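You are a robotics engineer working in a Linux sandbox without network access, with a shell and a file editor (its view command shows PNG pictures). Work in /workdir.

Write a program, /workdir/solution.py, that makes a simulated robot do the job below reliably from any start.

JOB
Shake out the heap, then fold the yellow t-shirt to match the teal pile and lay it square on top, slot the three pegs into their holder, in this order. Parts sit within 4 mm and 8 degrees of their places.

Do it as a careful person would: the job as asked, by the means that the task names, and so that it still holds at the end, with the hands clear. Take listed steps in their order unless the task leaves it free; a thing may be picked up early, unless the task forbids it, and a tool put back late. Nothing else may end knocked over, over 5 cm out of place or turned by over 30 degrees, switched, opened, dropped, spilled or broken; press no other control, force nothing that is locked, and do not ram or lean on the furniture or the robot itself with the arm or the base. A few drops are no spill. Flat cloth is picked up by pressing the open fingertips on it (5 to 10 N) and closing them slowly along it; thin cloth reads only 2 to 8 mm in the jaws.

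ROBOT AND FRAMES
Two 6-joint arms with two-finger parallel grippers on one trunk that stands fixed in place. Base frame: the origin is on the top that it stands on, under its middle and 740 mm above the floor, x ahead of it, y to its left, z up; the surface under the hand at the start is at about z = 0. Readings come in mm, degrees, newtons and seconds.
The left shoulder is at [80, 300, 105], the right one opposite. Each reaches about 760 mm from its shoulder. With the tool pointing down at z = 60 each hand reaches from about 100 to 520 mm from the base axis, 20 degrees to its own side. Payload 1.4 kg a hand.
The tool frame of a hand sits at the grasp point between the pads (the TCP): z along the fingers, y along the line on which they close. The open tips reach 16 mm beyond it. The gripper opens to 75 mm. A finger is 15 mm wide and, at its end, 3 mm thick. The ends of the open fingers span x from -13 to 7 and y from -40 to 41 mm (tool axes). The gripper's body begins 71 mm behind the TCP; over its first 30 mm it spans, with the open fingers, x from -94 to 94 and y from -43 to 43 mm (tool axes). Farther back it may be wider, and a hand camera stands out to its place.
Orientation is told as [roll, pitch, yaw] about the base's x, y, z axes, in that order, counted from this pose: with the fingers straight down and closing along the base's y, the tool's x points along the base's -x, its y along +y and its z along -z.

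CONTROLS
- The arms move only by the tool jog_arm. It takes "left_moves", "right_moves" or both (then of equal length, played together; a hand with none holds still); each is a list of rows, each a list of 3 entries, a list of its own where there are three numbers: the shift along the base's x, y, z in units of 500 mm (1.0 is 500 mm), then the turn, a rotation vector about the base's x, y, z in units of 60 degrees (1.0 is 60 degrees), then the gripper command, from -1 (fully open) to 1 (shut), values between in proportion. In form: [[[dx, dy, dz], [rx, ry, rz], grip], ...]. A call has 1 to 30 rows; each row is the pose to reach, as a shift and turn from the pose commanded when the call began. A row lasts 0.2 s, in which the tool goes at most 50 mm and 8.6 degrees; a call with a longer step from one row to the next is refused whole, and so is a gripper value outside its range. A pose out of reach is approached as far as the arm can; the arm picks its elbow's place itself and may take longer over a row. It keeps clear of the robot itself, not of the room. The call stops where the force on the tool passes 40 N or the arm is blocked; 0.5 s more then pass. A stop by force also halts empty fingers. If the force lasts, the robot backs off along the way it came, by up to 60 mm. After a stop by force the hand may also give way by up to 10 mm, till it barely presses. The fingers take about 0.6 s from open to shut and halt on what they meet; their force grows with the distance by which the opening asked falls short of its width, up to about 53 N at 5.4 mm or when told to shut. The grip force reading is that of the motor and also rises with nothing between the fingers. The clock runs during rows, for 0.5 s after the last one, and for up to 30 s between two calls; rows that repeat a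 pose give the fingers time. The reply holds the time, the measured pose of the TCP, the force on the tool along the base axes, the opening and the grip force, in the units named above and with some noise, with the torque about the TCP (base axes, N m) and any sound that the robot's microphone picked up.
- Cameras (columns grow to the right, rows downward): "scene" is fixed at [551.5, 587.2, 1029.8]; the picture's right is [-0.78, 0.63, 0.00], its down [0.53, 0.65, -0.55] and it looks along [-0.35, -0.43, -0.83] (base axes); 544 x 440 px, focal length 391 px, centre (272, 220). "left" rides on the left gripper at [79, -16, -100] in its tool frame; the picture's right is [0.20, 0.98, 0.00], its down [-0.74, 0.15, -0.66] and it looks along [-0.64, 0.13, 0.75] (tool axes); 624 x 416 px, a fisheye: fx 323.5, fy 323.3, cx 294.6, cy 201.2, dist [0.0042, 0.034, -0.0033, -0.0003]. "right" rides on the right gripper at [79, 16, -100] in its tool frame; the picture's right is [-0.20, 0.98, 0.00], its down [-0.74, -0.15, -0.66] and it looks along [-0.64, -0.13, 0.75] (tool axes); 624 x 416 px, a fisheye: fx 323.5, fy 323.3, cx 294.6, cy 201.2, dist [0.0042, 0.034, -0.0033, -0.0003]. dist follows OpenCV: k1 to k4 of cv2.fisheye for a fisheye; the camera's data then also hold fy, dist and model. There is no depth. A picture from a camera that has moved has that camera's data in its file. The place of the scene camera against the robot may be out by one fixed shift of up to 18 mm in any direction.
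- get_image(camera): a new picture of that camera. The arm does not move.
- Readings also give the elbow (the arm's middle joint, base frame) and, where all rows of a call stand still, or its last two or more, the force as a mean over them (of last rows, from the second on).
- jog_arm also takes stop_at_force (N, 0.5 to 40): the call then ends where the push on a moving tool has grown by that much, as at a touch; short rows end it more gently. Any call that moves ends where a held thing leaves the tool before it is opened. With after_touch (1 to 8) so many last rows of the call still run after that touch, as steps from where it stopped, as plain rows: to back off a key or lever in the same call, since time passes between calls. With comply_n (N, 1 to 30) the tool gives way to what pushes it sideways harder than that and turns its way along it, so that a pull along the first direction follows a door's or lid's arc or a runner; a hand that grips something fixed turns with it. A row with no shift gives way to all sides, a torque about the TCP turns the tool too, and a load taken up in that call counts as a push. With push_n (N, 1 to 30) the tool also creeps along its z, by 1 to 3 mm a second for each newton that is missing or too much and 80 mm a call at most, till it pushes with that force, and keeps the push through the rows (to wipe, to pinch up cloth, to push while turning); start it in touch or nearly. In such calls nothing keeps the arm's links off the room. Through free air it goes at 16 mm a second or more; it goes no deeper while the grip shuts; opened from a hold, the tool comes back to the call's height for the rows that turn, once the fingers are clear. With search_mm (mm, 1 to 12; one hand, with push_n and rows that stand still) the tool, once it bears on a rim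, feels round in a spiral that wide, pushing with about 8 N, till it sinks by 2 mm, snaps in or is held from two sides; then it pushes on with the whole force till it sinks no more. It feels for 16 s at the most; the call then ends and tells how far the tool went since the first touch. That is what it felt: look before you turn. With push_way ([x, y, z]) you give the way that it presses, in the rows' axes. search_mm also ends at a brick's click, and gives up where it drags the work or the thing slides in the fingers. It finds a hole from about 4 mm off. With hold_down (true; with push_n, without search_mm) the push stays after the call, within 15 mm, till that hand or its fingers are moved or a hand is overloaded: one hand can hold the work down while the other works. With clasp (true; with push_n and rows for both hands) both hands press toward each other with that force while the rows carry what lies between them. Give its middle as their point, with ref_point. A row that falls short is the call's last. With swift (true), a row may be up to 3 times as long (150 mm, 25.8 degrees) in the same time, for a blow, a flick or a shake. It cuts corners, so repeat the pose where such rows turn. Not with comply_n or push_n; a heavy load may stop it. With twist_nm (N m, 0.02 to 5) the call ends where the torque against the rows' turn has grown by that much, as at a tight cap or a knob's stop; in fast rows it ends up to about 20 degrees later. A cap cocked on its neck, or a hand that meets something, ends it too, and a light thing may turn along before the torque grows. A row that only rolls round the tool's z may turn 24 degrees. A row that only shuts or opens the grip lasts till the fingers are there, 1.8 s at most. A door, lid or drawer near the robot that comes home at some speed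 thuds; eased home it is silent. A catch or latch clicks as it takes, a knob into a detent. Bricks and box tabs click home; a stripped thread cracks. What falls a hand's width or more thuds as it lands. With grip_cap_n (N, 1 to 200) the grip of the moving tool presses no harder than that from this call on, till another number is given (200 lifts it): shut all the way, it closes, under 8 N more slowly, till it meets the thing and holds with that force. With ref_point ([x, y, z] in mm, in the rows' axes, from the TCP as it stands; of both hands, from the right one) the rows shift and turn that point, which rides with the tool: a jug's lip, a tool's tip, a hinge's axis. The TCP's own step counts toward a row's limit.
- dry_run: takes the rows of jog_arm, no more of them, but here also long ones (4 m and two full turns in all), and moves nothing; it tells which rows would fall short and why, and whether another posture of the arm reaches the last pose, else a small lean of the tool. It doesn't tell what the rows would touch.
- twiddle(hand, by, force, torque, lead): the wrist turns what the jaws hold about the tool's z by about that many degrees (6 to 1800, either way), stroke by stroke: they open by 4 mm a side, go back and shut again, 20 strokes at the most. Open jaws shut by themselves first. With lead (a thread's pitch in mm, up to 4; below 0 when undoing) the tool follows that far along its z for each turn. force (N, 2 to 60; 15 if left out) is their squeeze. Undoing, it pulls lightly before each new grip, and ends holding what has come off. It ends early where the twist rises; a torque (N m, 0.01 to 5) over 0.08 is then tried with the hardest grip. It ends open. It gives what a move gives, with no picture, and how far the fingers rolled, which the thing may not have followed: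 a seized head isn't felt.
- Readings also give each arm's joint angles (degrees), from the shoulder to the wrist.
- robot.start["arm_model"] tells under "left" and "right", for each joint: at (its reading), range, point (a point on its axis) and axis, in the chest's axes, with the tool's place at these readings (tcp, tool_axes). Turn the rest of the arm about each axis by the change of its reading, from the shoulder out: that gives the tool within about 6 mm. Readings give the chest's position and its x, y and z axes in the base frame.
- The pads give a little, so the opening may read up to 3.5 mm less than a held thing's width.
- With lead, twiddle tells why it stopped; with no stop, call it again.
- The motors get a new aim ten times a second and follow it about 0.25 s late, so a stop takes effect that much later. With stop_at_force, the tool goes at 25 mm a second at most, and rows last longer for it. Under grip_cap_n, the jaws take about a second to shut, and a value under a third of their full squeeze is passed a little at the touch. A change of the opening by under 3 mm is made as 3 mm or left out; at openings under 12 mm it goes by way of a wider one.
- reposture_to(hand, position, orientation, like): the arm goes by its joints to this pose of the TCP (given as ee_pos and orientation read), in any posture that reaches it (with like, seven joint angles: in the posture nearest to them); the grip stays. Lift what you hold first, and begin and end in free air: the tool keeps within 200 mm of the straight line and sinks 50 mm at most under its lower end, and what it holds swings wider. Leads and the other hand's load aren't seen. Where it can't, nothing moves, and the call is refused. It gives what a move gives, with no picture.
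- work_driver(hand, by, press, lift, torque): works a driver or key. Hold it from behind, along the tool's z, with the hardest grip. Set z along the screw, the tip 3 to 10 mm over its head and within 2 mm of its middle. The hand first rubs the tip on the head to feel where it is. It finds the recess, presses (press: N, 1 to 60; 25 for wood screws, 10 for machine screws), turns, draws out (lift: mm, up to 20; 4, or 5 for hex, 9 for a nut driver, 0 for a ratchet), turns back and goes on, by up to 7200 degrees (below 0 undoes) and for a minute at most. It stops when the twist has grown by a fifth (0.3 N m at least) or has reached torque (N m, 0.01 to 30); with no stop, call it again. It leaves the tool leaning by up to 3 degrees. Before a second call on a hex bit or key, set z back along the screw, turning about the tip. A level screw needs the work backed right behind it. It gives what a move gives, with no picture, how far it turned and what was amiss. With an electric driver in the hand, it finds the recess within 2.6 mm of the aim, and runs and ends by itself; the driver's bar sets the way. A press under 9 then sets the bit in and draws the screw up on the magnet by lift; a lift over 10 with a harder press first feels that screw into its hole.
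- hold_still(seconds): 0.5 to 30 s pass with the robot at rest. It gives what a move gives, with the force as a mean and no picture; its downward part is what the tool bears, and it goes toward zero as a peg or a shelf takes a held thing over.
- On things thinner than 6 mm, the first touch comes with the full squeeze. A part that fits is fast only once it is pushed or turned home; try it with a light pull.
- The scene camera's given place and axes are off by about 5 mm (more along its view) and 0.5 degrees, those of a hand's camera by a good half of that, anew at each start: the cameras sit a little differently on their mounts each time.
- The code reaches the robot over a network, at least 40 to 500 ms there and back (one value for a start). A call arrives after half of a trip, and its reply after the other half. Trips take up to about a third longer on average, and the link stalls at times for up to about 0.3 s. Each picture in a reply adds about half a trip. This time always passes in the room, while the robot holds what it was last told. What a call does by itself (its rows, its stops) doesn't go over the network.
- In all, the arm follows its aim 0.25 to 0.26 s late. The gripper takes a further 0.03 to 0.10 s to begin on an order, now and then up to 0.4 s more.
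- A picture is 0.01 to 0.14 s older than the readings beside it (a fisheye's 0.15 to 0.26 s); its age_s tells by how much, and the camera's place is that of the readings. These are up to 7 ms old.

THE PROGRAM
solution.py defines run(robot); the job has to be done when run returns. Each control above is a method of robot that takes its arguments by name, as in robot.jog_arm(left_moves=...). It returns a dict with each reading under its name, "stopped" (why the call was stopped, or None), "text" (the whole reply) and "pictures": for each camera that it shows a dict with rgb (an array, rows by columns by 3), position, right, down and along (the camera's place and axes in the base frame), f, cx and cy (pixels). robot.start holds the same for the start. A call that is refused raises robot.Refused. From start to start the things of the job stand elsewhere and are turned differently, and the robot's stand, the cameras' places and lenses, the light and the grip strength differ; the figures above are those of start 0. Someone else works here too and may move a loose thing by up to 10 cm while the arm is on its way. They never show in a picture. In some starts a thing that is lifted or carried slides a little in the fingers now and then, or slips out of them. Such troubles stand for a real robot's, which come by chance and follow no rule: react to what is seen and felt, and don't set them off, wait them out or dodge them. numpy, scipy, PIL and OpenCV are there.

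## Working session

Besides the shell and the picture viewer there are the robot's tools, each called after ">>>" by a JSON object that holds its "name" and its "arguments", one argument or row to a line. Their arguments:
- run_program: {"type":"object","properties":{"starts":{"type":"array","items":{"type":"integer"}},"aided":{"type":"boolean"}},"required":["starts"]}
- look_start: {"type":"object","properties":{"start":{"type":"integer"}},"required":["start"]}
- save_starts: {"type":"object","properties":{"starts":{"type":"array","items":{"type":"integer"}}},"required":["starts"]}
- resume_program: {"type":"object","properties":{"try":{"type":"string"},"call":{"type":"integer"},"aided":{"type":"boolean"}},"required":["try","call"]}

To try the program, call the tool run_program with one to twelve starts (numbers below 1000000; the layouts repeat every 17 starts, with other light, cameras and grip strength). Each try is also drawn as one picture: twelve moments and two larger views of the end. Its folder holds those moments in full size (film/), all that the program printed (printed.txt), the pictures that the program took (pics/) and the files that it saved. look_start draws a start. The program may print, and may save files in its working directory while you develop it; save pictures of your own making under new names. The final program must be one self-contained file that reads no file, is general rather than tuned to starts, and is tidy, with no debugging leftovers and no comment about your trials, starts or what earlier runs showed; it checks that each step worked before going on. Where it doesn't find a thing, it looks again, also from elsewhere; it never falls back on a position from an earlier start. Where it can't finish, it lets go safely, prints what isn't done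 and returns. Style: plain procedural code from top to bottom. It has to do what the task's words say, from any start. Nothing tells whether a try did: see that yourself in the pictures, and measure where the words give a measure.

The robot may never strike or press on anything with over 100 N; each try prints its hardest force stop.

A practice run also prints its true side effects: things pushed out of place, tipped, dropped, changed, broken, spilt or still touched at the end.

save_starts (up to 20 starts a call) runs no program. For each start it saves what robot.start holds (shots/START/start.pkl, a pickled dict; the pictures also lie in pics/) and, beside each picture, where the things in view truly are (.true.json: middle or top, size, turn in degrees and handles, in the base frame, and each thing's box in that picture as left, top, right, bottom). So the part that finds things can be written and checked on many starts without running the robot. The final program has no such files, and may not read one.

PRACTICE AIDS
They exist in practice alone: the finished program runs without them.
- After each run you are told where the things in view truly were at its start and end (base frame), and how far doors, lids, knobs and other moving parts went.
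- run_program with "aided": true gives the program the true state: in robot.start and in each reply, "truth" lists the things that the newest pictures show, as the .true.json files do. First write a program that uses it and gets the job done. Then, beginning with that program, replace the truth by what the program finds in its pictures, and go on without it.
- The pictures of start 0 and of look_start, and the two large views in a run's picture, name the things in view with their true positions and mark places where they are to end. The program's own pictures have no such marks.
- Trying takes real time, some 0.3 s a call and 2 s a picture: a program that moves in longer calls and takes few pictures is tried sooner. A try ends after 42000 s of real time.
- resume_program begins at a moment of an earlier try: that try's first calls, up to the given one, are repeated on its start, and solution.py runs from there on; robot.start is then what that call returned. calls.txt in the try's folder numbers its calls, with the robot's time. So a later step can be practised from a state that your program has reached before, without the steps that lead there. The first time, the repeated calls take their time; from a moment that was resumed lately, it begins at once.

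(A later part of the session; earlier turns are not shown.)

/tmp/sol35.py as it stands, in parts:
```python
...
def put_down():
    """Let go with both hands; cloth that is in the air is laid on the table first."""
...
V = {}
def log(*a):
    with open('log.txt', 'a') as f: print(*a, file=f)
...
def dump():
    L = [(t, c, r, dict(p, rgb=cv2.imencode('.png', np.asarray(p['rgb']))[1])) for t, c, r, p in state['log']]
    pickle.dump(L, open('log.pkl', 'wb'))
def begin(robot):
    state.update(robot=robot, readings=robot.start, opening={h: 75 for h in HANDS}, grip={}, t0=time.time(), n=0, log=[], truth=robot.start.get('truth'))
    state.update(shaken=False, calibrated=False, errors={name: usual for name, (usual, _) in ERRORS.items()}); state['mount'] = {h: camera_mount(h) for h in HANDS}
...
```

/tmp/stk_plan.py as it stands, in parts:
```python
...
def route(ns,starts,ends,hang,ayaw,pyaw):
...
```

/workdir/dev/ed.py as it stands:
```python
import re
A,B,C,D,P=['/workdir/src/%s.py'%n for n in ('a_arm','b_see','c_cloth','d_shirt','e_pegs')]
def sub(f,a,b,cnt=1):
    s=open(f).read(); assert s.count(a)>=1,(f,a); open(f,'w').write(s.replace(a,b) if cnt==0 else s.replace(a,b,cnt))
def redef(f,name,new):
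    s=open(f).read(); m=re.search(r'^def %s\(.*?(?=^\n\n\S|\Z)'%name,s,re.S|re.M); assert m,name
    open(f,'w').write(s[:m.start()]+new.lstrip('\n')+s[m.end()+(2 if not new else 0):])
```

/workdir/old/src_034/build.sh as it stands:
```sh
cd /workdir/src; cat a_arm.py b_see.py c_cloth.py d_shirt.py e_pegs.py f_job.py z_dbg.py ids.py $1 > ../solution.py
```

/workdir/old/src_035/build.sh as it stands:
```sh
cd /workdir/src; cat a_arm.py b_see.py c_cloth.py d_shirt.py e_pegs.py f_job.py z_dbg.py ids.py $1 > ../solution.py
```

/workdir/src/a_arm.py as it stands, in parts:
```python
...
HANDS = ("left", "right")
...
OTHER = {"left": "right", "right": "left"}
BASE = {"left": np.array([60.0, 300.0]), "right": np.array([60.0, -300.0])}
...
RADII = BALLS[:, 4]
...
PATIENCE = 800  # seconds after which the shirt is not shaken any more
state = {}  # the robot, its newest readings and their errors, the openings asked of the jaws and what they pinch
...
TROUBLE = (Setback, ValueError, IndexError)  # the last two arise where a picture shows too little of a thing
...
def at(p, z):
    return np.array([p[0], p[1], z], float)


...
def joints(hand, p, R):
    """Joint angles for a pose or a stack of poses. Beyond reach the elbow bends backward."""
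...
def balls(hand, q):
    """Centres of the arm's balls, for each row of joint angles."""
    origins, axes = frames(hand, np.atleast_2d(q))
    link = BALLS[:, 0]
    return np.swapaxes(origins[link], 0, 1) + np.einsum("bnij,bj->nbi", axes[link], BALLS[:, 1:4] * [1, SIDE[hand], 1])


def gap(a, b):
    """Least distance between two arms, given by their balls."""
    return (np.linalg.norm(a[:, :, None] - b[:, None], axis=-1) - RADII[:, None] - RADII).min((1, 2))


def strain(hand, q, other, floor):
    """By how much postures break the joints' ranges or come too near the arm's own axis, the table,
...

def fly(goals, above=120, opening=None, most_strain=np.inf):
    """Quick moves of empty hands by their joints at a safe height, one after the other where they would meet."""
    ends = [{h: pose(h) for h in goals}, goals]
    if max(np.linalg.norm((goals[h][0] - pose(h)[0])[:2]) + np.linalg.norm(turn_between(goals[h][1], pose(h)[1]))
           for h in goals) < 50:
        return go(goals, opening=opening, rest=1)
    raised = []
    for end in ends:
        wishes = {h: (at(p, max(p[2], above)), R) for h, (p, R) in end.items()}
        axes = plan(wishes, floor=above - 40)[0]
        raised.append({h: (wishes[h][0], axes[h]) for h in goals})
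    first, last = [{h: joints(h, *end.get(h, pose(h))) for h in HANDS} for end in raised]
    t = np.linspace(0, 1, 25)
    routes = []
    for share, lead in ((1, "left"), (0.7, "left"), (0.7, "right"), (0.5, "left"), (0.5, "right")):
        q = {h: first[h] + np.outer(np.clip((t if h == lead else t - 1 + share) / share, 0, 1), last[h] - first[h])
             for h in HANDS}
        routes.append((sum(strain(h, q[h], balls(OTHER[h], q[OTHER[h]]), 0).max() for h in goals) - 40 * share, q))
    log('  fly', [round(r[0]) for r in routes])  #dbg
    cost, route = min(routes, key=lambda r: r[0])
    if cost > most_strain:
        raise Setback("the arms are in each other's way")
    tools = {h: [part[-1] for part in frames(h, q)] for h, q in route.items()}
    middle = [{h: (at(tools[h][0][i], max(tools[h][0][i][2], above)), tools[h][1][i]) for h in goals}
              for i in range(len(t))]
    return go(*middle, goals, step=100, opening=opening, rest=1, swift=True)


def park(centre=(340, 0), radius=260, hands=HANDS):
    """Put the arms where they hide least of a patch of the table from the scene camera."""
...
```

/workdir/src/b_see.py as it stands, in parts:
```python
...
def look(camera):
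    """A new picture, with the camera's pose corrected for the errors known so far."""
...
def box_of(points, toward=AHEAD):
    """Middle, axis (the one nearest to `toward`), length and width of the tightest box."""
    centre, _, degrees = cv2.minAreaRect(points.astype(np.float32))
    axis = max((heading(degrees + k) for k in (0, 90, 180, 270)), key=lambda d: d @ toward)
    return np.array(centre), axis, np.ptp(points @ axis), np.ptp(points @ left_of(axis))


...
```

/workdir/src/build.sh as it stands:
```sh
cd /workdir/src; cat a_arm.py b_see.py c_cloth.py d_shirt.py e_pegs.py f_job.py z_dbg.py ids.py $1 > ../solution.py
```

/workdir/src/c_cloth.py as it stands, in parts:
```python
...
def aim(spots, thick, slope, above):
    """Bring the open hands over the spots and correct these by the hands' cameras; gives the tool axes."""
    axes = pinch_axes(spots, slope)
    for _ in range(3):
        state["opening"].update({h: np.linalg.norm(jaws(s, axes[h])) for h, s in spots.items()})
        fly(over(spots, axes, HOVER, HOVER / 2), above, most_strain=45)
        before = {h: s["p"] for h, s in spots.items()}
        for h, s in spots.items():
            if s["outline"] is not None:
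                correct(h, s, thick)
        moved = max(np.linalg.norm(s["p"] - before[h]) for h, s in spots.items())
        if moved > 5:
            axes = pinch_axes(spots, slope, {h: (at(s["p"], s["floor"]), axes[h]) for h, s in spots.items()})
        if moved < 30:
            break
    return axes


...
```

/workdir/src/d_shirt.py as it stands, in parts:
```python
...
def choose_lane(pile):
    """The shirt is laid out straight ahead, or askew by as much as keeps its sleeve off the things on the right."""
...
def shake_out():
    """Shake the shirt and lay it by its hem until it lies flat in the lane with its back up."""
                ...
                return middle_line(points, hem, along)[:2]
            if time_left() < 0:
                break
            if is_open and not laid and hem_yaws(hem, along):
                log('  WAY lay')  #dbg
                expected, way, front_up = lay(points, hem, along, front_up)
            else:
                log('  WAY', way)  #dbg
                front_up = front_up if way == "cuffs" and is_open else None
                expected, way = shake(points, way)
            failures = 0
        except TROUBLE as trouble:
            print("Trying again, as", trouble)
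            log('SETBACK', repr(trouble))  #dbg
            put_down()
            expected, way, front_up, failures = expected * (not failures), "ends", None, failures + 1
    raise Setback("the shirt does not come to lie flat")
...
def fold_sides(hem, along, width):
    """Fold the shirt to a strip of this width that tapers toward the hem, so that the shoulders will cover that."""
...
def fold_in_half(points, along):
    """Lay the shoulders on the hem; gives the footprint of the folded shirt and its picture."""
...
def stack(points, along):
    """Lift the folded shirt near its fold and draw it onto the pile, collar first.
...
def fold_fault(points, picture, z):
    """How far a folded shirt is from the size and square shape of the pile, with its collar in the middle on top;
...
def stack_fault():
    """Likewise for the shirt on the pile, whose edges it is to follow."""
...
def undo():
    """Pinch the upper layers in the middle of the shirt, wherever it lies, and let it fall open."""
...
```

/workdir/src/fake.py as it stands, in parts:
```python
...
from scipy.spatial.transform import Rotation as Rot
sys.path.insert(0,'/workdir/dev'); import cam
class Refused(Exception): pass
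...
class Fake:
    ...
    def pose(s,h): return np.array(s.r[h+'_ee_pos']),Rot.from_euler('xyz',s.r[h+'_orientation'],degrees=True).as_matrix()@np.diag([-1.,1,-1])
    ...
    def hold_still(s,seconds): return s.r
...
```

```bash
cd /workdir; python - <<'E'
import sys; sys.path.insert(0,'/workdir/dev')
from ed import *
sub(D,'front_up if way == "cuffs" and is_open else None','front_up if way == "cuffs" else None')
E
cat src/fake.py | head -120; cat src/fk.py
```

```text
import pickle, json, numpy as np, sys, os, cv2, time
from scipy.spatial.transform import Rotation as Rot
sys.path.insert(0,'/workdir/dev'); import cam
class Refused(Exception): pass
def sym(pts,x0,y0): return np.array([(x0+s,y0+t) for t,s in pts]+[(x0+s,y0-t) for t,s in pts[::-1]],float)
FLAT=[(160,0),(160,262),(205,258),(242,338),(135,395),(55,428),(0,410)]
def rect(c,yaw,l,w):
    u=np.array([np.cos(np.radians(yaw)),np.sin(np.radians(yaw))]); v=np.array([-u[1],u[0]])
    return np.array([np.array(c[:2])+u*a*l/2+v*b*w/2 for a,b in((1,1),(1,-1),(-1,-1),(-1,1))])
class Fake:
    Refused=Refused
    def __init__(s,i,ns):
        s.ns=ns; s.start=pickle.load(open(f'/workdir/shots/{i}/start.pkl','rb'))
        s.T=s.start['truth']=json.load(open(f'/workdir/shots/{i}/pics/000_scene.true.json'))['things']
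        s.r=dict(s.start); s.r['text']=''; s.bad=[]; s.stage='heap'; s.drag=np.zeros(2); s.hook(); s.shut=False; s.gap=[]
        t=[t for t in s.T if 'teal' in t['name']][0]; s.pile=np.array(t['centre'][:2]); s.yaw=t['yaw']-90
        s.mount={}
        for h in('left','right'):
            p,R=s.pose(h); c=s.start['pictures'][h]; s.mount[h]={k:R.T@(np.array(c[k])-(p if k=='position' else 0)) for k in('position','right','down','along')}
        dice=np.random.default_rng(i); s.err={k:u+dice.normal(size=len(u))*sd for k,(u,sd) in ns['ERRORS'].items()}
    def pose(s,h): return np.array(s.r[h+'_ee_pos']),Rot.from_euler('xyz',s.r[h+'_orientation'],degrees=True).as_matrix()@np.diag([-1.,1,-1])
    def shirt(s):
        V=s.ns['V']; sk=s.ns['state'].get('skew',0); y=8*sk; k=s.stage
        if k=='heap': return np.array([t for t in s.T if 'yellow' in t['name']][0]['corners'])[:,:2]+s.drag,0,2
        if k=='s1': return sym([(158,0),(158,250),(200,240),(245,315)],240,y),0,2
        if k=='cross': return sym(FLAT,0,0)@np.array([[0,1],[-1,0]])+[310,24],0,2
        y=0; hx=V.get('hemx',160); P=sym(FLAT,0,0); T=lambda P: P@s.ns['turn'](s.ns['UP'],sk)[:2,:2].T+s.ns['lane'](0)
        if k=='flat':
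            if not hasattr(s,'spread'): P[:,1]=np.clip(P[:,1],-205,205)
            return T(P),0,2
        sg=1 if V.get('order',['left'])[0]=='left' else -1; P[:,1]=y+sg*np.minimum(sg*(P[:,1]-y),94)
        if k=='f1': return T(P),0,3
        P[:,1]=np.clip(P[:,1],y-94,y+94)
        if k=='f2': return T(P),0,3
        if k=='half': return T(rect((80,0),0,220,178)),0,5
        return rect(s.pile,s.yaw,226,188),52,0
    def hook(s):
        import inspect
        def wrap(name,after):
            f=s.ns[name]
            def g(*a,**k):
                r=f(*a,**k); after([x.function for x in inspect.stack(0)]); return r
            s.ns[name]=g
        def lg(names):
            if 'take' in names: return
            if 'take_heap' in names: s.drag=s.drag+s.ns['pose'](list(s.ns['state']['grip'])[-1])[0][:2]-list(s.ns['state']['grip'].values())[-1]['p']
            for n,k in dict(shake_and_lay='s1',lay_crosswise='cross',lay_in_lane='flat',fold_side='f2' if s.stage=='f1' else 'f1',fold_in_half='half',stack='on',draw_out='s1').items():
                if n in names: s.stage=k
        wrap('let_go',lg)
        s.ns['slot_pegs']=lambda:None; s.ns['neckline']=lambda *a: (3 if s.stage in('half','on') else 0 if s.stage!='s1' or s.ns['V']['A'] else 3,a[2])
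    def jog_arm(s,swift=False,**kw):
        r=dict(s.r); n=0; TIP=s.ns['TIP']; tr={}
        for h in('left','right'):
            v=kw.get(h+'_moves'); p0,R0=s.pose(h); tr[h]=[(p0+R0@TIP,R0)]*30
            if not v: continue
            assert 1<=len(v)<=30 and n in(0,len(v)); n=len(v); pl,Rl=p0,R0
            for j,(d,w,g) in enumerate(v):
                p=p0+np.array(d)*500; R=Rot.from_rotvec(np.array(w)*60,degrees=True).as_matrix()@R0
                k=3 if swift else 1
                assert np.linalg.norm(p-pl)<=50*k and np.degrees(Rot.from_matrix(R@Rl.T).magnitude())<=8.6*k,(h,p,pl,np.degrees(Rot.from_matrix(R@Rl.T).magnitude()))
                q=s.ns['joints'](h,p+R@TIP,R)
                if (q<[-148,-88,24,-88,-88,-118]).any() or (q>[173,118,175,88,88,118]).any() or min(q[2]-127,q[2]+.35*q[3]-150)>0: s.bad.append((r['time_s'],h,p.round().tolist(),q.round().tolist()))
                if h=='right' and kw.get('push_n') and g<0 and (s.stage in('half','on')) and 'push_board' in [x.function for x in __import__('inspect').stack(0)]:
                    d=(p[:2]-s.pile)[1]
                    if abs(d)<114: s.pile=s.pile+[0,d-np.sign(d)*114]
                pl,Rl=p,R; tr[h][j]=(p+R@TIP,R)
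            r[h+'_ee_pos']=p.round(2).tolist(); r[h+'_orientation']=Rot.from_matrix(R@np.diag([-1.,1,-1])).as_euler('xyz',degrees=True).round(2).tolist()
            r[h+'_grip_width']=max(4.9 if s.stage=='half' else 3.9,(1-g)*37.5)
        B=[s.ns['balls'](h,np.array([s.ns['joints'](h,*a) for a in tr[h][:n]])) for h in('left','right')]; RAD=s.ns['RADII']
        g=s.ns['gap'](*B).min(); pole=min((np.linalg.norm(b[...,:2],axis=-1)-RAD).min() for b in B); low=min((b[:,:-1,2]-RAD[:-1]).min() for b in B)
        if g<28 or pole<48 or low<2: s.gap.append((r['time_s'],round(g),round(pole),round(low)))
        shut=min(r['left_grip_width'],r['right_grip_width'])<4
        s.shut=shut
        r['time_s']=round(r['time_s']+n*.2+.7,1); s.r=r
        return r
    def get_image(s,camera):
        c={k:(np.array(v) if isinstance(v,list) else v) for k,v in s.start['pictures'][camera].items()}
        if camera!='scene':
            p,R=s.pose(camera)
            for k,v in s.mount[camera].items(): c[k]=R@v+(p if k=='position' else 0)
        n=s.ns; read=dict(c); eye=np.array(c['position'],float); eff=np.eye(6)
        if camera!='scene': eff=np.vstack([n['twists'](camera,p+R@n['TIP'],R,eye),np.kron(np.eye(2),R.T)])
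        tw=s.err[camera]@eff; c=dict(c,position=eye+tw[:3],**{k:n['turn_by'](tw[3:])@c[k] for k in('right','down','along')})
        im=np.zeros_like(c['rgb']); im[:]=(150,105,70); P,z,lay=s.shirt()
        def draw(P,z,col):
            Q=np.concatenate([np.linspace(a,b,30) for a,b in zip(P,np.roll(P,-1,0))])
            cv2.fillPoly(im,[np.clip(cam.project(c,np.c_[Q,np.full(len(Q),z)]),-2e3,2e3).astype(np.int32)],col)
        if z==0:
            for k in(2,6,12,18,24)[:lay]: draw(P,k,(235,190,60))
        for k in(8,20,30,40,50): draw(rect(s.pile,s.yaw,225,185),k,(70,160,165))
        t=[t for t in s.T if 'holder' in t['name']][0]; draw(rect(t['centre'],t['yaw'],94,100),16,(70,130,90))
        if z: draw(P,z+10,(235,190,60))
        c=dict(read,rgb=im); s.r=dict(s.r,time_s=round(s.r['time_s']+.4,1))
        return {'pictures':{camera:c},'truth':s.T}
    def report(s):
        n=s.ns; tool=n['tool']; out=[]
        uses=[((490,220,3),tool(0)),((490,-20,12),tool(0,(10,-10))),((180,-140,3),tool(0)),((550,75,3),tool(-35,(20,-15))),((165,75,20),tool(-145,(15,-15))),((320,70,3),tool(0,(0,-35))),((345,-420,66),tool(10,(25,-70)))]
        for h in('left','right'):
            for p,R in uses:
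                p=np.array(p,float)
                if h=='right':
                    M=np.diag([1,-1,1]); p=M@p; R=M@R@M
                    if p[1]>400: p,R=np.array([370,-560,66.]),tool(-90)
                out.append((s.err[h]-n['state']['errors'][h])[:7]@n['twists'](h,p,R,p)[:,:3])
        print('calibration errors',' '.join(str(o.round().astype(int)) for o in out)); s.out=np.array(out)
    def hold_still(s,seconds): return s.r
if __name__=='__main__':
    import warnings; warnings.simplefilter('ignore')
    os.makedirs('/tmp/fk',exist_ok=True); os.chdir('/tmp/fk'); os.system('rm -f *.jpg')
    for i in sys.argv[1:]:
        ns={}; exec(compile(open('/workdir/solution.py').read(),'/workdir/solution.py','exec'),ns); t=time.time()
        open('log.txt','w'); f=Fake(int(i),ns); ns.setdefault('V',{})['A']=int(i)%17 in (0,2,3,5,6,7,9,10,11,14); ns['run'](f); f.report(); print('END',i,f.r['time_s'],'cpu %.0f'%(time.time()-t),'bad',list({b[0]:b for b in f.bad}.values())[:12],'gap',f.gap,flush=True); os.system('grep -E "SETBACK|STOP" log.txt|head -3')
def frames(hand, q):
    q = np.radians(q); out = np.array([np.cos(q[0]), np.sin(q[0]), 0]); left = np.array([-out[1], out[0], 0])
    def F(a): return np.array([out*np.cos(a) - UP*np.sin(a), left, out*np.sin(a) + UP*np.cos(a)]).T
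    sh = at(BASE[hand], 105) + 20*out; A = F(q[1]); el = sh + 264*A[:, 2]
    B = F(q[1]+q[2]-np.radians(13.77)); w1 = el + 252.2*B[:, 2]
    C = F(q[1]+q[2]+q[3]); w2 = w1 + 73.9*C[:, 2]
    z = np.cos(q[4])*C[:, 2] + np.sin(q[4])*left; x0 = C[:, 0]; y0 = np.cross(z, x0)
    D = np.array([x0, y0, z]).T
    R = np.array([x0*np.cos(q[5]) + y0*np.sin(q[5]), -x0*np.sin(q[5]) + y0*np.cos(q[5]), z]).T
    return [(sh, A), (el, B), (w1, C), (w2, D), (w2 + R @ (TIP + [43.5, 0, 166.5]), R)]
def fk(hand, q): return frames(hand, q)[-1]
```

```bash
cd /workdir; cat > src/job36.py <<'E'
class Late(Exception): pass
_see, _run, _pegs = see_shirt, run, slot_pegs
def see_shirt(*a):
    p = _see(*a)
    if time.time() - state['t0'] > GUARD and not a: raise Late()
    return p
def slot_pegs():
    park(state['pile'].mean(0), 200); look('scene')
    V['pegs'] = 1
    try: _pegs(); log('PEGS DONE')
    finally: V['pegs'] = 0
GUARD = 8400
def run(robot):
    begin(robot); V.update(trace=0, pegs=0)
    try: _run(robot)
    except Late as e: log('STOPPED', repr(e)); print('STOPPED', repr(e)); park()
    finally: look('scene'); dump()
E
sh src/build.sh job36.py; (python src/fake.py 1 12 > /tmp/f1.txt 2>&1 & python src/fake.py 2 14 2>&1; wait; cat /tmp/f1.txt); cp solution.py /tmp/sol36.py; cat > solution.py <<'E'
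import time
def run(robot):
    t = time.time()
    for _ in range(2): robot.hold_still(seconds=1)
    print(t % 10000, time.time() % 10000)
E
```

```text
Trying again, as the arms are in each other's way
Trying again, as the arms are in each other's way
Trying again, as the cloth is not where it was seen
Beginning anew, as the shirt does not come to lie flat
Trying again, as the cloth is not where it was seen
Trying again, as the cloth is not where it was seen
Trying again, as the cloth is not where it was seen
Beginning anew, as the shirt does not come to lie flat
Trying again, as the cloth is not where it was seen
Trying again, as the cloth is not where it was seen
Trying again, as the cloth is not where it was seen
Beginning anew, as the shirt does not come to lie flat
Trying again, as the cloth is not where it was seen
Trying again, as the cloth is not where it was seen
Trying again, as the cloth is not where it was seen
Beginning anew, as the shirt does not come to lie flat
Trying again, as the cloth is not where it was seen
Trying again, as the cloth is not where it was seen
Trying again, as the cloth is not where it was seen
Not done: the shirt - the shirt does not come to lie flat
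Done: the pegs
calibration errors [23 10 -1] [25  0  4] [ 18 -15   0] [25  4  9] [ 13 -19  11] [23  1 -2] [16 -3 22] [ -2 -12  -1] [  4 -12  -3] [ 9 -7 -2] [  2 -13  -3] [ 7 -7  0] [ 2 -8 -3] [-10  -5  -1]
END 2 297.6 cpu 94 bad [] gap []
SETBACK Setback('the cloth is not where it was seen')
SETBACK Setback('the cloth is not where it was seen')
SETBACK Setback('the cloth is not where it was seen')
Done: the shirt
Done: the pegs
calibration errors [-1  0  1] [-1  0  1] [-1  1  1] [-1  0  1] [0 1 0] [-1  0  1] [-1  0  0] [-1  1  0] [-1  0  0] [-1  0  0] [-1  1  0] [-1  0  0] [-1  0  0] [0 1 0]
END 14 273.6 cpu 23 bad [(109.6, 'left', [413.0, 97.0, 69.0], [-37.0, 50.0, 49.0, 88.0, 10.0, 26.0]), (165.9, 'left', [423.0, 117.0, 99.0], [-26.0, 44.0, 50.0, 88.0, 5.0, -34.0]), (179.1, 'left', [168.0, -126.0, 72.0], [-79.0, 48.0, 48.0, 89.0, 24.0, -80.0])] gap [(168.2, 24, 111, 59), (170.1, 18, 136, 148)]
Done: the shirt
Done: the pegs
calibration errors [0 0 0] [0 0 0] [0 0 0] [0 0 0] [0 0 0] [0 0 0] [ 0  0 -1] [-1  1  1] [-1  1  2] [-1  0  1] [-1  1  1] [-1 -1 -1] [-2  1  2] [0 2 1]
END 1 259.8 cpu 23 bad [] gap [(238.4, 24, 76, 102)]
SETBACK Setback("the arms are in each other's way")
SETBACK Setback("the arms are in each other's way")
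SETBACK Setback('the cloth is not where it was seen')
Done: the shirt
Done: the pegs
calibration errors [ 0 -1  2] [-1 -2  2] [-1 -1  2] [ 0 -2  2] [ 0 -2  2] [ 0 -2  2] [-2 -1  4] [-1  0  0] [0 0 1] [ 0 -1  1] [-1 -1  1] [-1 -3 -3] [-2 -1  0] [-1  1  0]
END 12 261.6 cpu 26 bad [] gap []
SETBACK Setback('the cloth is not where it was seen')
SETBACK Setback('the cloth is not where it was seen')
SETBACK Setback('the cloth is not where it was seen')
```

```bash
cd /workdir; cp /tmp/sol36.py solution.py; timeout 40 python src/fake.py 2 >/dev/null 2>&1; head -60 /tmp/fk/log.txt | cut -c1-170; ls -d runs/*_start2 runs/*_start19 2>/dev/null | tail -4; grep -n -m12 -E "room|fly|refine|SETBACK" runs/033_start2/log.txt
```

```text
  fly [-40, -28, -28, -20, -20]
#1 do_shirt.see_pile.park t 2.3 wall 0  ['']
    left [145.6 534.8 149.9] err [ 0. -0. -0.] [-0.0, -13.7, 70.0] F [-0.4, -0.1, -0.5] w 75.0
    right [-100.6 -491.5  149.9] err [ 0. -0. -0.] [-0.03, -13.69, -130.0] F [0.2, 0.2, 0.0] w 75.0
  TRUTH #2 {'centre': [357.0, 186.0, 33.0], 'corners': [[283.0, 285.0, 5.0], [257.0, 235.0, 1.0], [385.0, 74.0, 6.0], [451.0, 168.0, 18.0]], 'top_z': 115.0, 'own_corners'
  TRUTH pile [284.0, -519.0, 39.0] 90.0
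  fly [-40, -28, -28, -20, -20]
#3 do_shirt.see_pile.see_folded t 5.6 wall 0  ['']
    right [ 354.1 -510.3  320.8] err [ 0. -0. -0.] [-35.92, 31.89, 55.67] F [0.2, 0.2, 0.0] w 13.0
#4 do_shirt.see_pile.see_folded t 6.5 wall 0  ['']
    right [ 354.1 -510.3  320.8] err [0. 0. 0.] [-35.92, 31.89, 55.67] F [0.2, 0.2, 0.0] w 13.0
  pile hand [ 296.68 -511.79] [1.   0.03] 232.64 191.53
  fly [-40, -28, -28, -20, -20]
#6 do_shirt.choose_lane.look_down t 10.0 wall 1  ['']
    right [ 434.7 -429.1  157.9] err [-0.  0.  0.] [9.18, 32.06, -113.37] F [0.2, 0.2, 0.0] w 75.0
#7 do_shirt.choose_lane.look_down t 10.9 wall 1  ['']
    right [ 434.7 -429.1  157.9] err [0. 0. 0.] [9.18, 32.06, -113.37] F [0.2, 0.2, 0.0] w 75.0
  skew 0.0 [np.float64(-330.0)]
  fly [-40, -28, -28, -20, -20]
#9 do_shirt.fold_and_stack.shake_out t 13.8 wall 1  ['']
    left [145.5 534.9 150. ] err [-0. -0. -0.] [-0.0, -13.71, 70.0] F [-0.4, -0.1, -0.5] w 75.0
    right [-184.1 -591.   150. ] err [ 0.  0. -0.] [0.02, -13.66, -129.98] F [0.2, 0.2, 0.0] w 75.0
  TRUTH #10 {'centre': [357.0, 186.0, 33.0], 'corners': [[283.0, 285.0, 5.0], [257.0, 235.0, 1.0], [385.0, 74.0, 6.0], [451.0, 168.0, 18.0]], 'top_z': 115.0, 'own_corners
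  TRUTH pile [284.0, -519.0, 39.0] 90.0
  hem [342. 302.] -128.0 -122.8 width 278.0 length 134.0
  fit 0.61
  WAY ends
  fly [-40, -28, -28, -20, -20]
#11 do_shirt.fold_and_stack.shake_out t 15.9 wall 1  ['']
    left [331.7 249.5 197.2] err [ 0.  0. -0.] [-9.16, 32.28, 103.69] F [-0.4, -0.1, -0.5] w 75.0
#12 do_shirt.fold_and_stack.shake_out t 16.8 wall 1  ['']
    left [331.7 249.5 197.2] err [0. 0. 0.] [-9.16, 32.28, 103.69] F [-0.4, -0.1, -0.5] w 75.0
  fly [-40, -28, -28, -20, -20]
#14 do_shirt.fold_and_stack.shake_out t 18.5 wall 1  ['']
    left [283.4 171.1 257.2] err [ 0. -0. -0.] [-14.49, 36.55, 98.44] F [-0.4, -0.1, -0.5] w 75.0
#15 do_shirt.fold_and_stack.shake_out t 19.4 wall 1  ['']
    left [283.4 171.1 257.2] err [0. 0. 0.] [-14.49, 36.55, 98.44] F [-0.4, -0.1, -0.5] w 75.0
  room 0.0 [135.]
  fly [-39, -27, -27, -19, -19]
#17 do_shirt.fold_and_stack.shake_out t 23.7 wall 2  ['']
    left [250.4 260.6  60.6] err [-0.  0.  0.] [-6.68, 18.17, 22.67] F [-0.4, -0.1, -0.5] w 41.20275656192424
    right [338.2  54.2  57.6] err [-0. -0.  0.] [6.73, -3.56, 25.46] F [0.2, 0.2, 0.0] w 41.23014267041866
  refine left [240. 260.] guess [0. 0.] shift [25. 10.] agreed 0.99
    snap -1
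  refine right [341.  52.] guess [0. 0.] shift [35. 30.] agreed 0.97
  room 0.1 [120.]
  fly [-39, -27, -27, -19, -19]
#20 do_shirt.fold_and_stack.shake_out t 26.0 wall 3  ['']
    left [270.4 269.5  58.4] err [-0. -0. -0.] [-6.67, 6.33, 23.15] F [-0.4, -0.1, -0.5] w 41.22374937789212
    right [370.5  83.   58.8] err [-0.  0. -0.] [7.02, -10.98, 25.44] F [0.2, 0.2, 0.0] w 41.242901608798036
  refine left [240. 261.] guess [25. 10.] shift [22. 10.] agreed 0.98
    snap 1
  refine right [341.  52.] guess [35. 30.] shift [40. 35.] agreed 0.98
    snap 2
  room 0.0 [119.]
#23 do_shirt.fold_and_stack.shake_out t 28.1 wall 3  ['']
    left [266.1 264.5   5.6] err [-0.  0. -0.] [-6.68, 7.53, 23.48] F [-0.4, -0.1, -0.5] w 41.22374937789212
    right [377.4  94.4   6.7] err [ 0.  0. -0.] [7.31, -16.04, 24.74] F [0.2, 0.2, 0.0] w 41.242901608798036
#24 do_shirt.fold_and_stack.shake_out t 30.8 wall 3  ['']
    left [274.5 245.8   3.5] err [ 0.  0. -0.] [-6.77, 7.57, 23.47] F [-0.4, -0.1, -0.5] w 3.9
runs/028_start2
runs/032_start2
runs/033_start2
runs/034_start2
2:  fly [-40, -28, -28, -20, -20]
3:#1 see_pile.park.fly t 2.6 wall 6  
8:  fly [-40, -28, -28, -20, -20]
14:  fly [-40, -28, -28, -20, -20]
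15:#6 choose_lane.look_down.fly t 11.1 wall 31  
20:  fly [-40, -28, -28, -20, -20]
27:  fly [-40, -28, -28, -20, -20]
32:  fly [-40, -28, -28, -20, -20]
36:  refine left [294. 278.] guess [0. 0.] shift [-28.   0.] agreed 0.83
38:  refine right [390.  66.] guess [0. 0.] shift [-5. 10.] agreed 0.95
77:  fly [-39, -27, -27, -19, -19]
84:  fly [-40, -28, -28, -20, -20]
```

```bash
cd /workdir; grep -n -B14 -m1 "SETBACK" /tmp/fk/log.txt | cut -c1-170; grep -E "room|fly|WAY|hem|SETBACK|SHAKEN" /tmp/fk/log.txt | head -50 | cut -c1-120 | grep -v "fly \[-[34]"
```

```text
154-    left [296.4 451.4 117.3] err [0. 0. 0.] [-8.87, 31.59, 113.85] F [-0.4, -0.1, -0.5] w 75.0
155-  neckline 0.0 full True
156-  WAY lay
157-  room 0.8 [80.]
158-  fly [-40, -28, 1420, -20, 1412]
159-#55 do_shirt.fold_and_stack.shake_out t 84.7 wall 9  ['']
160-    left [141.1  73.1  64.1] err [-0.  0. -0.] [15.04, -25.5, -26.61] F [-0.4, -0.1, -0.5] w 40.287634653642264
161-    right [440.8  74.   61.1] err [-0. -0. -0.] [8.3, -24.92, -1.22] F [0.2, 0.2, 0.0] w 39.246961661603535
162-  refine left [161.  68.] guess [0. 0.] shift [-10. -20.] agreed 0.97
163-    snap -1
164-  refine right [452.  72.] guess [0. 0.] shift [ -5. -35.] agreed 0.98
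165-    snap -1
166-  room 0.7 [51.]
167-  fly [221, 257, 232, 300, 241]
168:SETBACK Setback("the arms are in each other's way")
  hem [342. 302.] -128.0 -122.8 width 278.0 length 134.0
  WAY ends
  room 0.0 [135.]
  room 0.1 [120.]
  room 0.0 [119.]
  SHAKEN ends 490
  hem [230.  50.] 0.0 -0.0 width 336.0 length 345.0
  WAY lay
  room 0.2 [48.]
  room 0.3 [44.]
  fly [-28, 45, -28, 192, -20]
  room 0.4 [45.]
  hem [307.  70.] 92.0 90.9 width 337.0 length 468.0
  WAY lay
  room 0.8 [80.]
  room 0.7 [51.]
  fly [221, 257, 232, 300, 241]
SETBACK Setback("the arms are in each other's way")
  hem [307.  70.] 92.0 90.9 width 337.0 length 468.0
  WAY lay
  room 0.8 [80.]
  room 0.7 [51.]
  fly [221, 257, 232, 300, 241]
SETBACK Setback("the arms are in each other's way")
  hem [307.  70.] 92.0 90.9 width 337.0 length 468.0
  WAY ends
  room 0.2 [165.]
SETBACK Setback('the cloth is not where it was seen')
  room 0.0 [533.]
```

```bash
cd /workdir; cat > /tmp/dbg2.py <<'E'
import sys; sys.argv=['x']; sys.path.insert(0,'/workdir/src')
import fake,os,numpy as np,warnings; warnings.simplefilter('ignore')
os.chdir('/tmp/fk'); src=open('/workdir/solution.py').read()
src=src.replace('''    if cost > most_strain:
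''','''    if cost > most_strain:
        for h in goals:
            q=route[h]; o=balls(OTHER[h],route[OTHER[h]]); own=balls(h,q)
            print(h,'goal',goals[h][0].round(),joints(h,*goals[h]).round(),'now',joints(h,*pose(h)).round(),'first',first[h].round(),'last',last[h].round())
            print(' strain',strain(h,q,o,0).round(),'gap',gap(own,o).round(),'pole',(58 + RADII - np.linalg.norm(own[..., :2], axis=-1)).max(1).round()[[0,12,24]], 'base',(106 + RADII - np.linalg.norm(own - at(BASE[OTHER[h]], 72), axis=-1)).max(1).round()[[0,12,24]])
        import os; os._exit(0)
''').replace("print(h,'goal'","print(h,flush=True);print(h,'goal'").replace("round()[[0,12,24]])\n","round()[[0,12,24]],flush=True)\n")
ns={}; exec(src,ns); f=fake.Fake(2,ns); ns['V']['A']=True; ns['run'](f)
E
python /tmp/dbg2.py
```

```text
left
left goal [161.  55.  56.] [-55.   3. 115.  64.  -6. -76.] now [-84.  -2. 118.  65.  29. -61.] first [-83.  -3. 109.  75.  27. -59.] last [-55.   1. 105.  76.  -6. -76.]
 strain [  0.   0.   0.  13.  41.  82. 129. 177. 219. 249. 261. 253. 224. 179.
 124.  69.  24.   1.   0.   0.   0.   0.   0.   0.   0.] gap [62. 59. 56. 54. 51. 50. 48. 48. 47. 47. 48. 49. 50. 52. 51. 51. 51. 52.
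 53. 53. 50. 47. 44. 42. 40.] pole [ -0.  15. -37.] base [-207. -234. -241.]
right
right goal [438.  39.  60.] [41. 48. 47. 69. -7. 43.] now [ 46.  48.  49.  62. -12.  43.] first [ 46.  43.  47.  64. -12.  42.] last [40. 44. 44. 72. -2. 43.]
 strain [0. 0. 0. 0. 0. 0. 0. 0. 0. 0. 0. 0. 0. 0. 0. 0. 0. 0. 0. 0. 0. 0. 0. 0.
 0.] gap [62. 59. 56. 54. 51. 50. 48. 48. 47. 47. 48. 49. 50. 52. 51. 51. 51. 52.
 53. 53. 50. 47. 44. 42. 40.] pole [-129. -139. -149.] base [-236. -256. -276.]
```

```bash
cd /workdir; grep -B2 "each other's way" runs/03[3-5]*/log.txt | grep -E "fly \[|room" | cut -c1-120 | head -20; grep -h -E "SETBACK|FAILED" runs/03[3-5]*/log.txt | sort | uniq -c | sort -rn | cut -c1-170
```

```text
      6 FAILED Setback('the cloth is not where it was seen')
      5 SETBACK Setback('the fingers do not get hold of the cloth')
      4 FAILED Setback('the shirt does not lie neatly on the pile')
      3 SETBACK the holder is not where it was seen
      3 SETBACK Setback('the cloth slipped from the fingers')
      3 FAILED Setback('the shirt does not come to lie flat')
      2 SETBACK the cloth slipped from the fingers
      1 SETBACK Setback('the shirt is out of reach')
      1 SETBACK Setback('the cloth is not where it was seen')
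```

```bash
cd /workdir; python - <<'E'
import sys; sys.path.insert(0,'/workdir/dev')
from ed import *
sub(A,'opening=None, most_strain=np.inf):','opening=None, least_gap=-np.inf):')
sub(A,'''    cost, route = min(routes, key=lambda r: r[0])
    if cost > most_strain:
''','''    route = min(routes, key=lambda r: r[0])[1]
    if gap(*[balls(h, route[h]) for h in HANDS]).min() < least_gap:
''')
sub(C,'most_strain=45','least_gap=24')
E
sh src/build.sh job36.py; (python src/fake.py 3 0 > /tmp/f1.txt 2>&1 & python src/fake.py 2 5 2>&1; wait; cat /tmp/f1.txt) | cut -c1-330; cp solution.py /tmp/sol36.py; cat > solution.py <<'E'
import time
def run(robot):
    t = time.time()
    for _ in range(2): robot.hold_still(seconds=1)
    print(t % 10000, time.time() % 10000)
E
```

```text
Done: the shirt
Done: the pegs
calibration errors [ 0 -1  0] [-1 -1  0] [-1  0  0] [ 0 -1  1] [0 0 0] [-1 -1  0] [-2 -1  1] [ 0  0 -1] [ 0 -1 -1] [ 0  0 -1] [ 1  0 -1] [0 1 0] [0 1 1] [0 0 0]
END 2 299.6 cpu 33 bad [] gap [(85.5, 42, 43, 110), (164.9, 27, 68, 110), (232.6, 26, 242, 47), (235.3, 23, 71, 54), (240.0, 28, 68, 53), (277.1, 21, 70, 90)]
Done: the shirt
Done: the pegs
calibration errors [0 1 5] [0 1 5] [0 1 5] [0 1 5] [0 0 2] [0 0 3] [1 1 7] [0 1 2] [-2  1  2] [-1  0  2] [0 2 2] [0 2 3] [1 2 1] [1 1 2]
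END 5 282.3 cpu 35 bad [] gap [(75.9, 43, 43, 60)]
Done: the shirt
Done: the pegs
calibration errors [-1  0  7] [0 0 8] [0 1 7] [0 0 8] [0 1 2] [-1 -1  6] [ 1  0 12] [-1  1  4] [-2  0  5] [-2 -1  4] [-1  1  4] [-1  0  2] [-1  1  3] [-1  2  4]
END 3 276.5 cpu 28 bad [] gap [(75.0, 37, 45, 111), (151.6, 24, 66, 108), (154.9, 27, 69, 54), (166.9, 26, 78, 54), (180.3, 10, 61, 106), (183.6, 15, 64, 54), (211.9, 17, 240, 47), (214.6, 12, 80, 48), (254.6, 10, 74, 98), (259.3, 19, 72, 34), (263.0, 25, 110, 48), (265.1, 26, 111, 108), (266.2, 28, 111, 108)]
Done: the shirt
Done: the pegs
calibration errors [ 0  0 -1] [ 0  0 -1] [ 0  0 -1] [ 0  1 -1] [-1  0 -2] [ 0  1 -1] [ 0  1 -2] [0 0 2] [-1  0  2] [0 0 2] [-1  0  2] [ 0 -1  0] [ 0 -1  1] [0 1 2]
END 0 286.9 cpu 29 bad [] gap []
```

>>> {"name": "run_program", "arguments": {
  "starts": [1],
  "aided": true
}}

```text
start 1: the program ran to its end; ended at 4 s after 2 calls; force stops 0; side effects: none; picture: runs/036_start1/film.png
truly, at the start (base frame, mm): yellow t-shirt middle [347.0, 174.0, 33.0], its own corners (two of the hem, then the upper outer ends) [[412.0, 177.0, 2.0], [357.0, 179.0, 1.0], [319.0, 272.0, 1.0], [404.0, 96.0, 6.0]], the middle of its top edge [265.0, 180.0, 2.0], 20% lying open; peg holder middle [500.0, -392.0, 8.0], turned 86.0 degrees; red peg middle [501.0, -587.0, 17.0], turned 93.0 degrees; red peg middle [498.0, -540.0, 17.0], turned 93.0 degrees; red peg middle [496.0, -493.0, 17.0], turned 93.0 degrees; folded teal t-shirt middle [275.0, -494.0, 39.0], turned 96.0 degrees; folded teal t-shirt middle [274.0, -501.0, 18.0], turned 93.0 degrees; laundry board middle [278.0, -497.0, 4.0], turned 95.0 degrees; checked napkin middle [223.0, -722.0, 25.0], its own corners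 [[254.0, -725.0, 1.0], [195.0, -649.0, 5.0], [148.0, -725.0, 39.0], [313.0, -754.0, 2.0]], 20% lying open; clothes peg board middle [498.0, -540.0, 4.0], turned 93.0 degrees
truly, at the end (base frame, mm): yellow t-shirt middle [347.0, 174.0, 33.0], its own corners (two of the hem, then the upper outer ends) [[412.0, 177.0, 2.0], [357.0, 179.0, 1.0], [319.0, 272.0, 1.0], [404.0, 96.0, 6.0]], the middle of its top edge [265.0, 180.0, 2.0], 20% lying open; peg holder middle [500.0, -392.0, 8.0], turned 86.0 degrees; red peg middle [501.0, -587.0, 17.0], turned 93.0 degrees; red peg middle [498.0, -540.0, 17.0], turned 93.0 degrees; red peg middle [496.0, -493.0, 17.0], turned 93.0 degrees; folded teal t-shirt middle [275.0, -494.0, 39.0], turned 96.0 degrees; folded teal t-shirt middle [274.0, -501.0, 18.0], turned 93.0 degrees; laundry board middle [278.0, -497.0, 4.0], turned 95.0 degrees; checked napkin middle [223.0, -722.0, 25.0], its own corners [[254.0, -725.0, 1.0], [195.0, -649.0, 5.0], [148.0, -725.0, 39.0], [313.0, -754.0, 2.0]], 20% lying open; clothes peg board middle [498.0, -540.0, 4.0], turned 93.0 degrees
5285.21301484108 5289.43105840683
```

>>> {"name": "run_program", "arguments": {
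  "starts": [2],
  "aided": true
}}

```text
start 2: the program ran to its end; ended at 4 s after 2 calls; force stops 0; side effects: none; picture: runs/037_start2/film.png
truly, at the start (base frame, mm): yellow t-shirt middle [357.0, 186.0, 33.0], its own corners (two of the hem, then the upper outer ends) [[292.0, 183.0, 2.0], [347.0, 181.0, 1.0], [385.0, 88.0, 1.0], [300.0, 264.0, 6.0]], the middle of its top edge [439.0, 180.0, 2.0], 20% lying open; peg holder middle [494.0, -391.0, 8.0], turned 91.0 degrees; red peg middle [490.0, -585.0, 17.0], turned 87.0 degrees; red peg middle [493.0, -538.0, 17.0], turned 87.0 degrees; red peg middle [495.0, -491.0, 17.0], turned 87.0 degrees; folded teal t-shirt middle [284.0, -519.0, 39.0], turned 90.0 degrees; folded teal t-shirt middle [285.0, -522.0, 18.0], turned 88.0 degrees; laundry board middle [287.0, -522.0, 4.0], turned 89.0 degrees; checked napkin middle [223.0, -722.0, 25.0], its own corners [[254.0, -725.0, 1.0], [195.0, -649.0, 5.0], [148.0, -725.0, 39.0], [313.0, -754.0, 2.0]], 20% lying open; clothes peg board middle [493.0, -538.0, 4.0], turned 87.0 degrees
truly, at the end (base frame, mm): yellow t-shirt middle [357.0, 186.0, 33.0], its own corners (two of the hem, then the upper outer ends) [[292.0, 183.0, 2.0], [347.0, 181.0, 1.0], [385.0, 88.0, 1.0], [300.0, 264.0, 6.0]], the middle of its top edge [439.0, 180.0, 2.0], 20% lying open; peg holder middle [494.0, -391.0, 8.0], turned 91.0 degrees; red peg middle [490.0, -585.0, 17.0], turned 87.0 degrees; red peg middle [493.0, -538.0, 17.0], turned 87.0 degrees; red peg middle [495.0, -491.0, 17.0], turned 87.0 degrees; folded teal t-shirt middle [284.0, -519.0, 39.0], turned 90.0 degrees; folded teal t-shirt middle [285.0, -522.0, 18.0], turned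 88.0 degrees; laundry board middle [287.0, -522.0, 4.0], turned 89.0 degrees; checked napkin middle [223.0, -722.0, 25.0], its own corners [[254.0, -725.0, 1.0], [195.0, -649.0, 5.0], [148.0, -725.0, 39.0], [313.0, -754.0, 2.0]], 20% lying open; clothes peg board middle [493.0, -538.0, 4.0], turned 87.0 degrees
5332.860949516296 5336.693594932556
```

```bash
cd /workdir; cat > src/job36.py <<'E'
class Late(Exception): pass
_see, _run, _pegs = see_shirt, run, slot_pegs
def wall(): return time.time() - state['t0']
def see_shirt(*a):
    p = _see(*a)
    if wall() > GUARD and not a: raise Late()
    return p
def slot_pegs():
    park(state['pile'].mean(0), 200); look('scene'); log('SHIRT END', state['readings']['time_s'])
    if wall() > GUARD + 1500: raise Late()
    V['pegs'] = 1
    try: _pegs(); log('PEGS DONE')
    finally: V['pegs'] = 0
GUARD = 9000
def run(robot):
    global PATIENCE
    begin(robot); V.update(trace=0, pegs=0)
    try:
        _run(robot)
        V['pegs'] = 1; park((400, -450), 220); look('scene'); V['pegs'] = 0; log('JOB END', state['readings']['time_s'])
        if wall() < GUARD - 1500:
            log('REDO'); PATIENCE = state['readings']['time_s'] + 600
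            undo(); choose_lane(state['pile'].mean(0)); hem, along = shake_out(); log('FLAT AGAIN'); print('flat again')
            if wall() < GUARD - 600:
                points, along = fold_sides(hem, along, box_of(state['pile'])[3] - 14)
                points, picture = fold_in_half(points, along); fold_fault(points, picture, 18)
                if wall() < GUARD + 1800: stack(points, along); log('  FAULT', round(stack_fault(), 2))
    except (*TROUBLE, Late) as e: log('STOPPED', repr(e)); print('STOPPED', repr(e)); put_down()
    finally:
        try: park(); look('scene')
        finally: dump()
E
sh src/build.sh job36.py; python src/fake.py 4 2>&1 | cut -c1-250; grep -E "END|REDO|AGAIN|FAULT|STOP" /tmp/fk/log.txt; mkdir -p old/src_038; cp src/*.py old/src_038/
```

```text
Done: the shirt
Done: the pegs
flat again
calibration errors [-1  0  1] [0 0 1] [0 1 1] [-1  0  1] [ 0  2 -1] [-1  0  0] [0 0 2] [-1  1  3] [0 1 4] [-1  0  3] [-1  1  4] [-1 -2 -1] [-3  0  2] [0 1 2]
END 4 456.9 cpu 78 bad [] gap [(233.0, 25, 91, 53), (441.4, 25, 91, 53)]
  FAULT 0.58
JOB END 249.2
REDO
FLAT AGAIN
  FAULT 0.58
```

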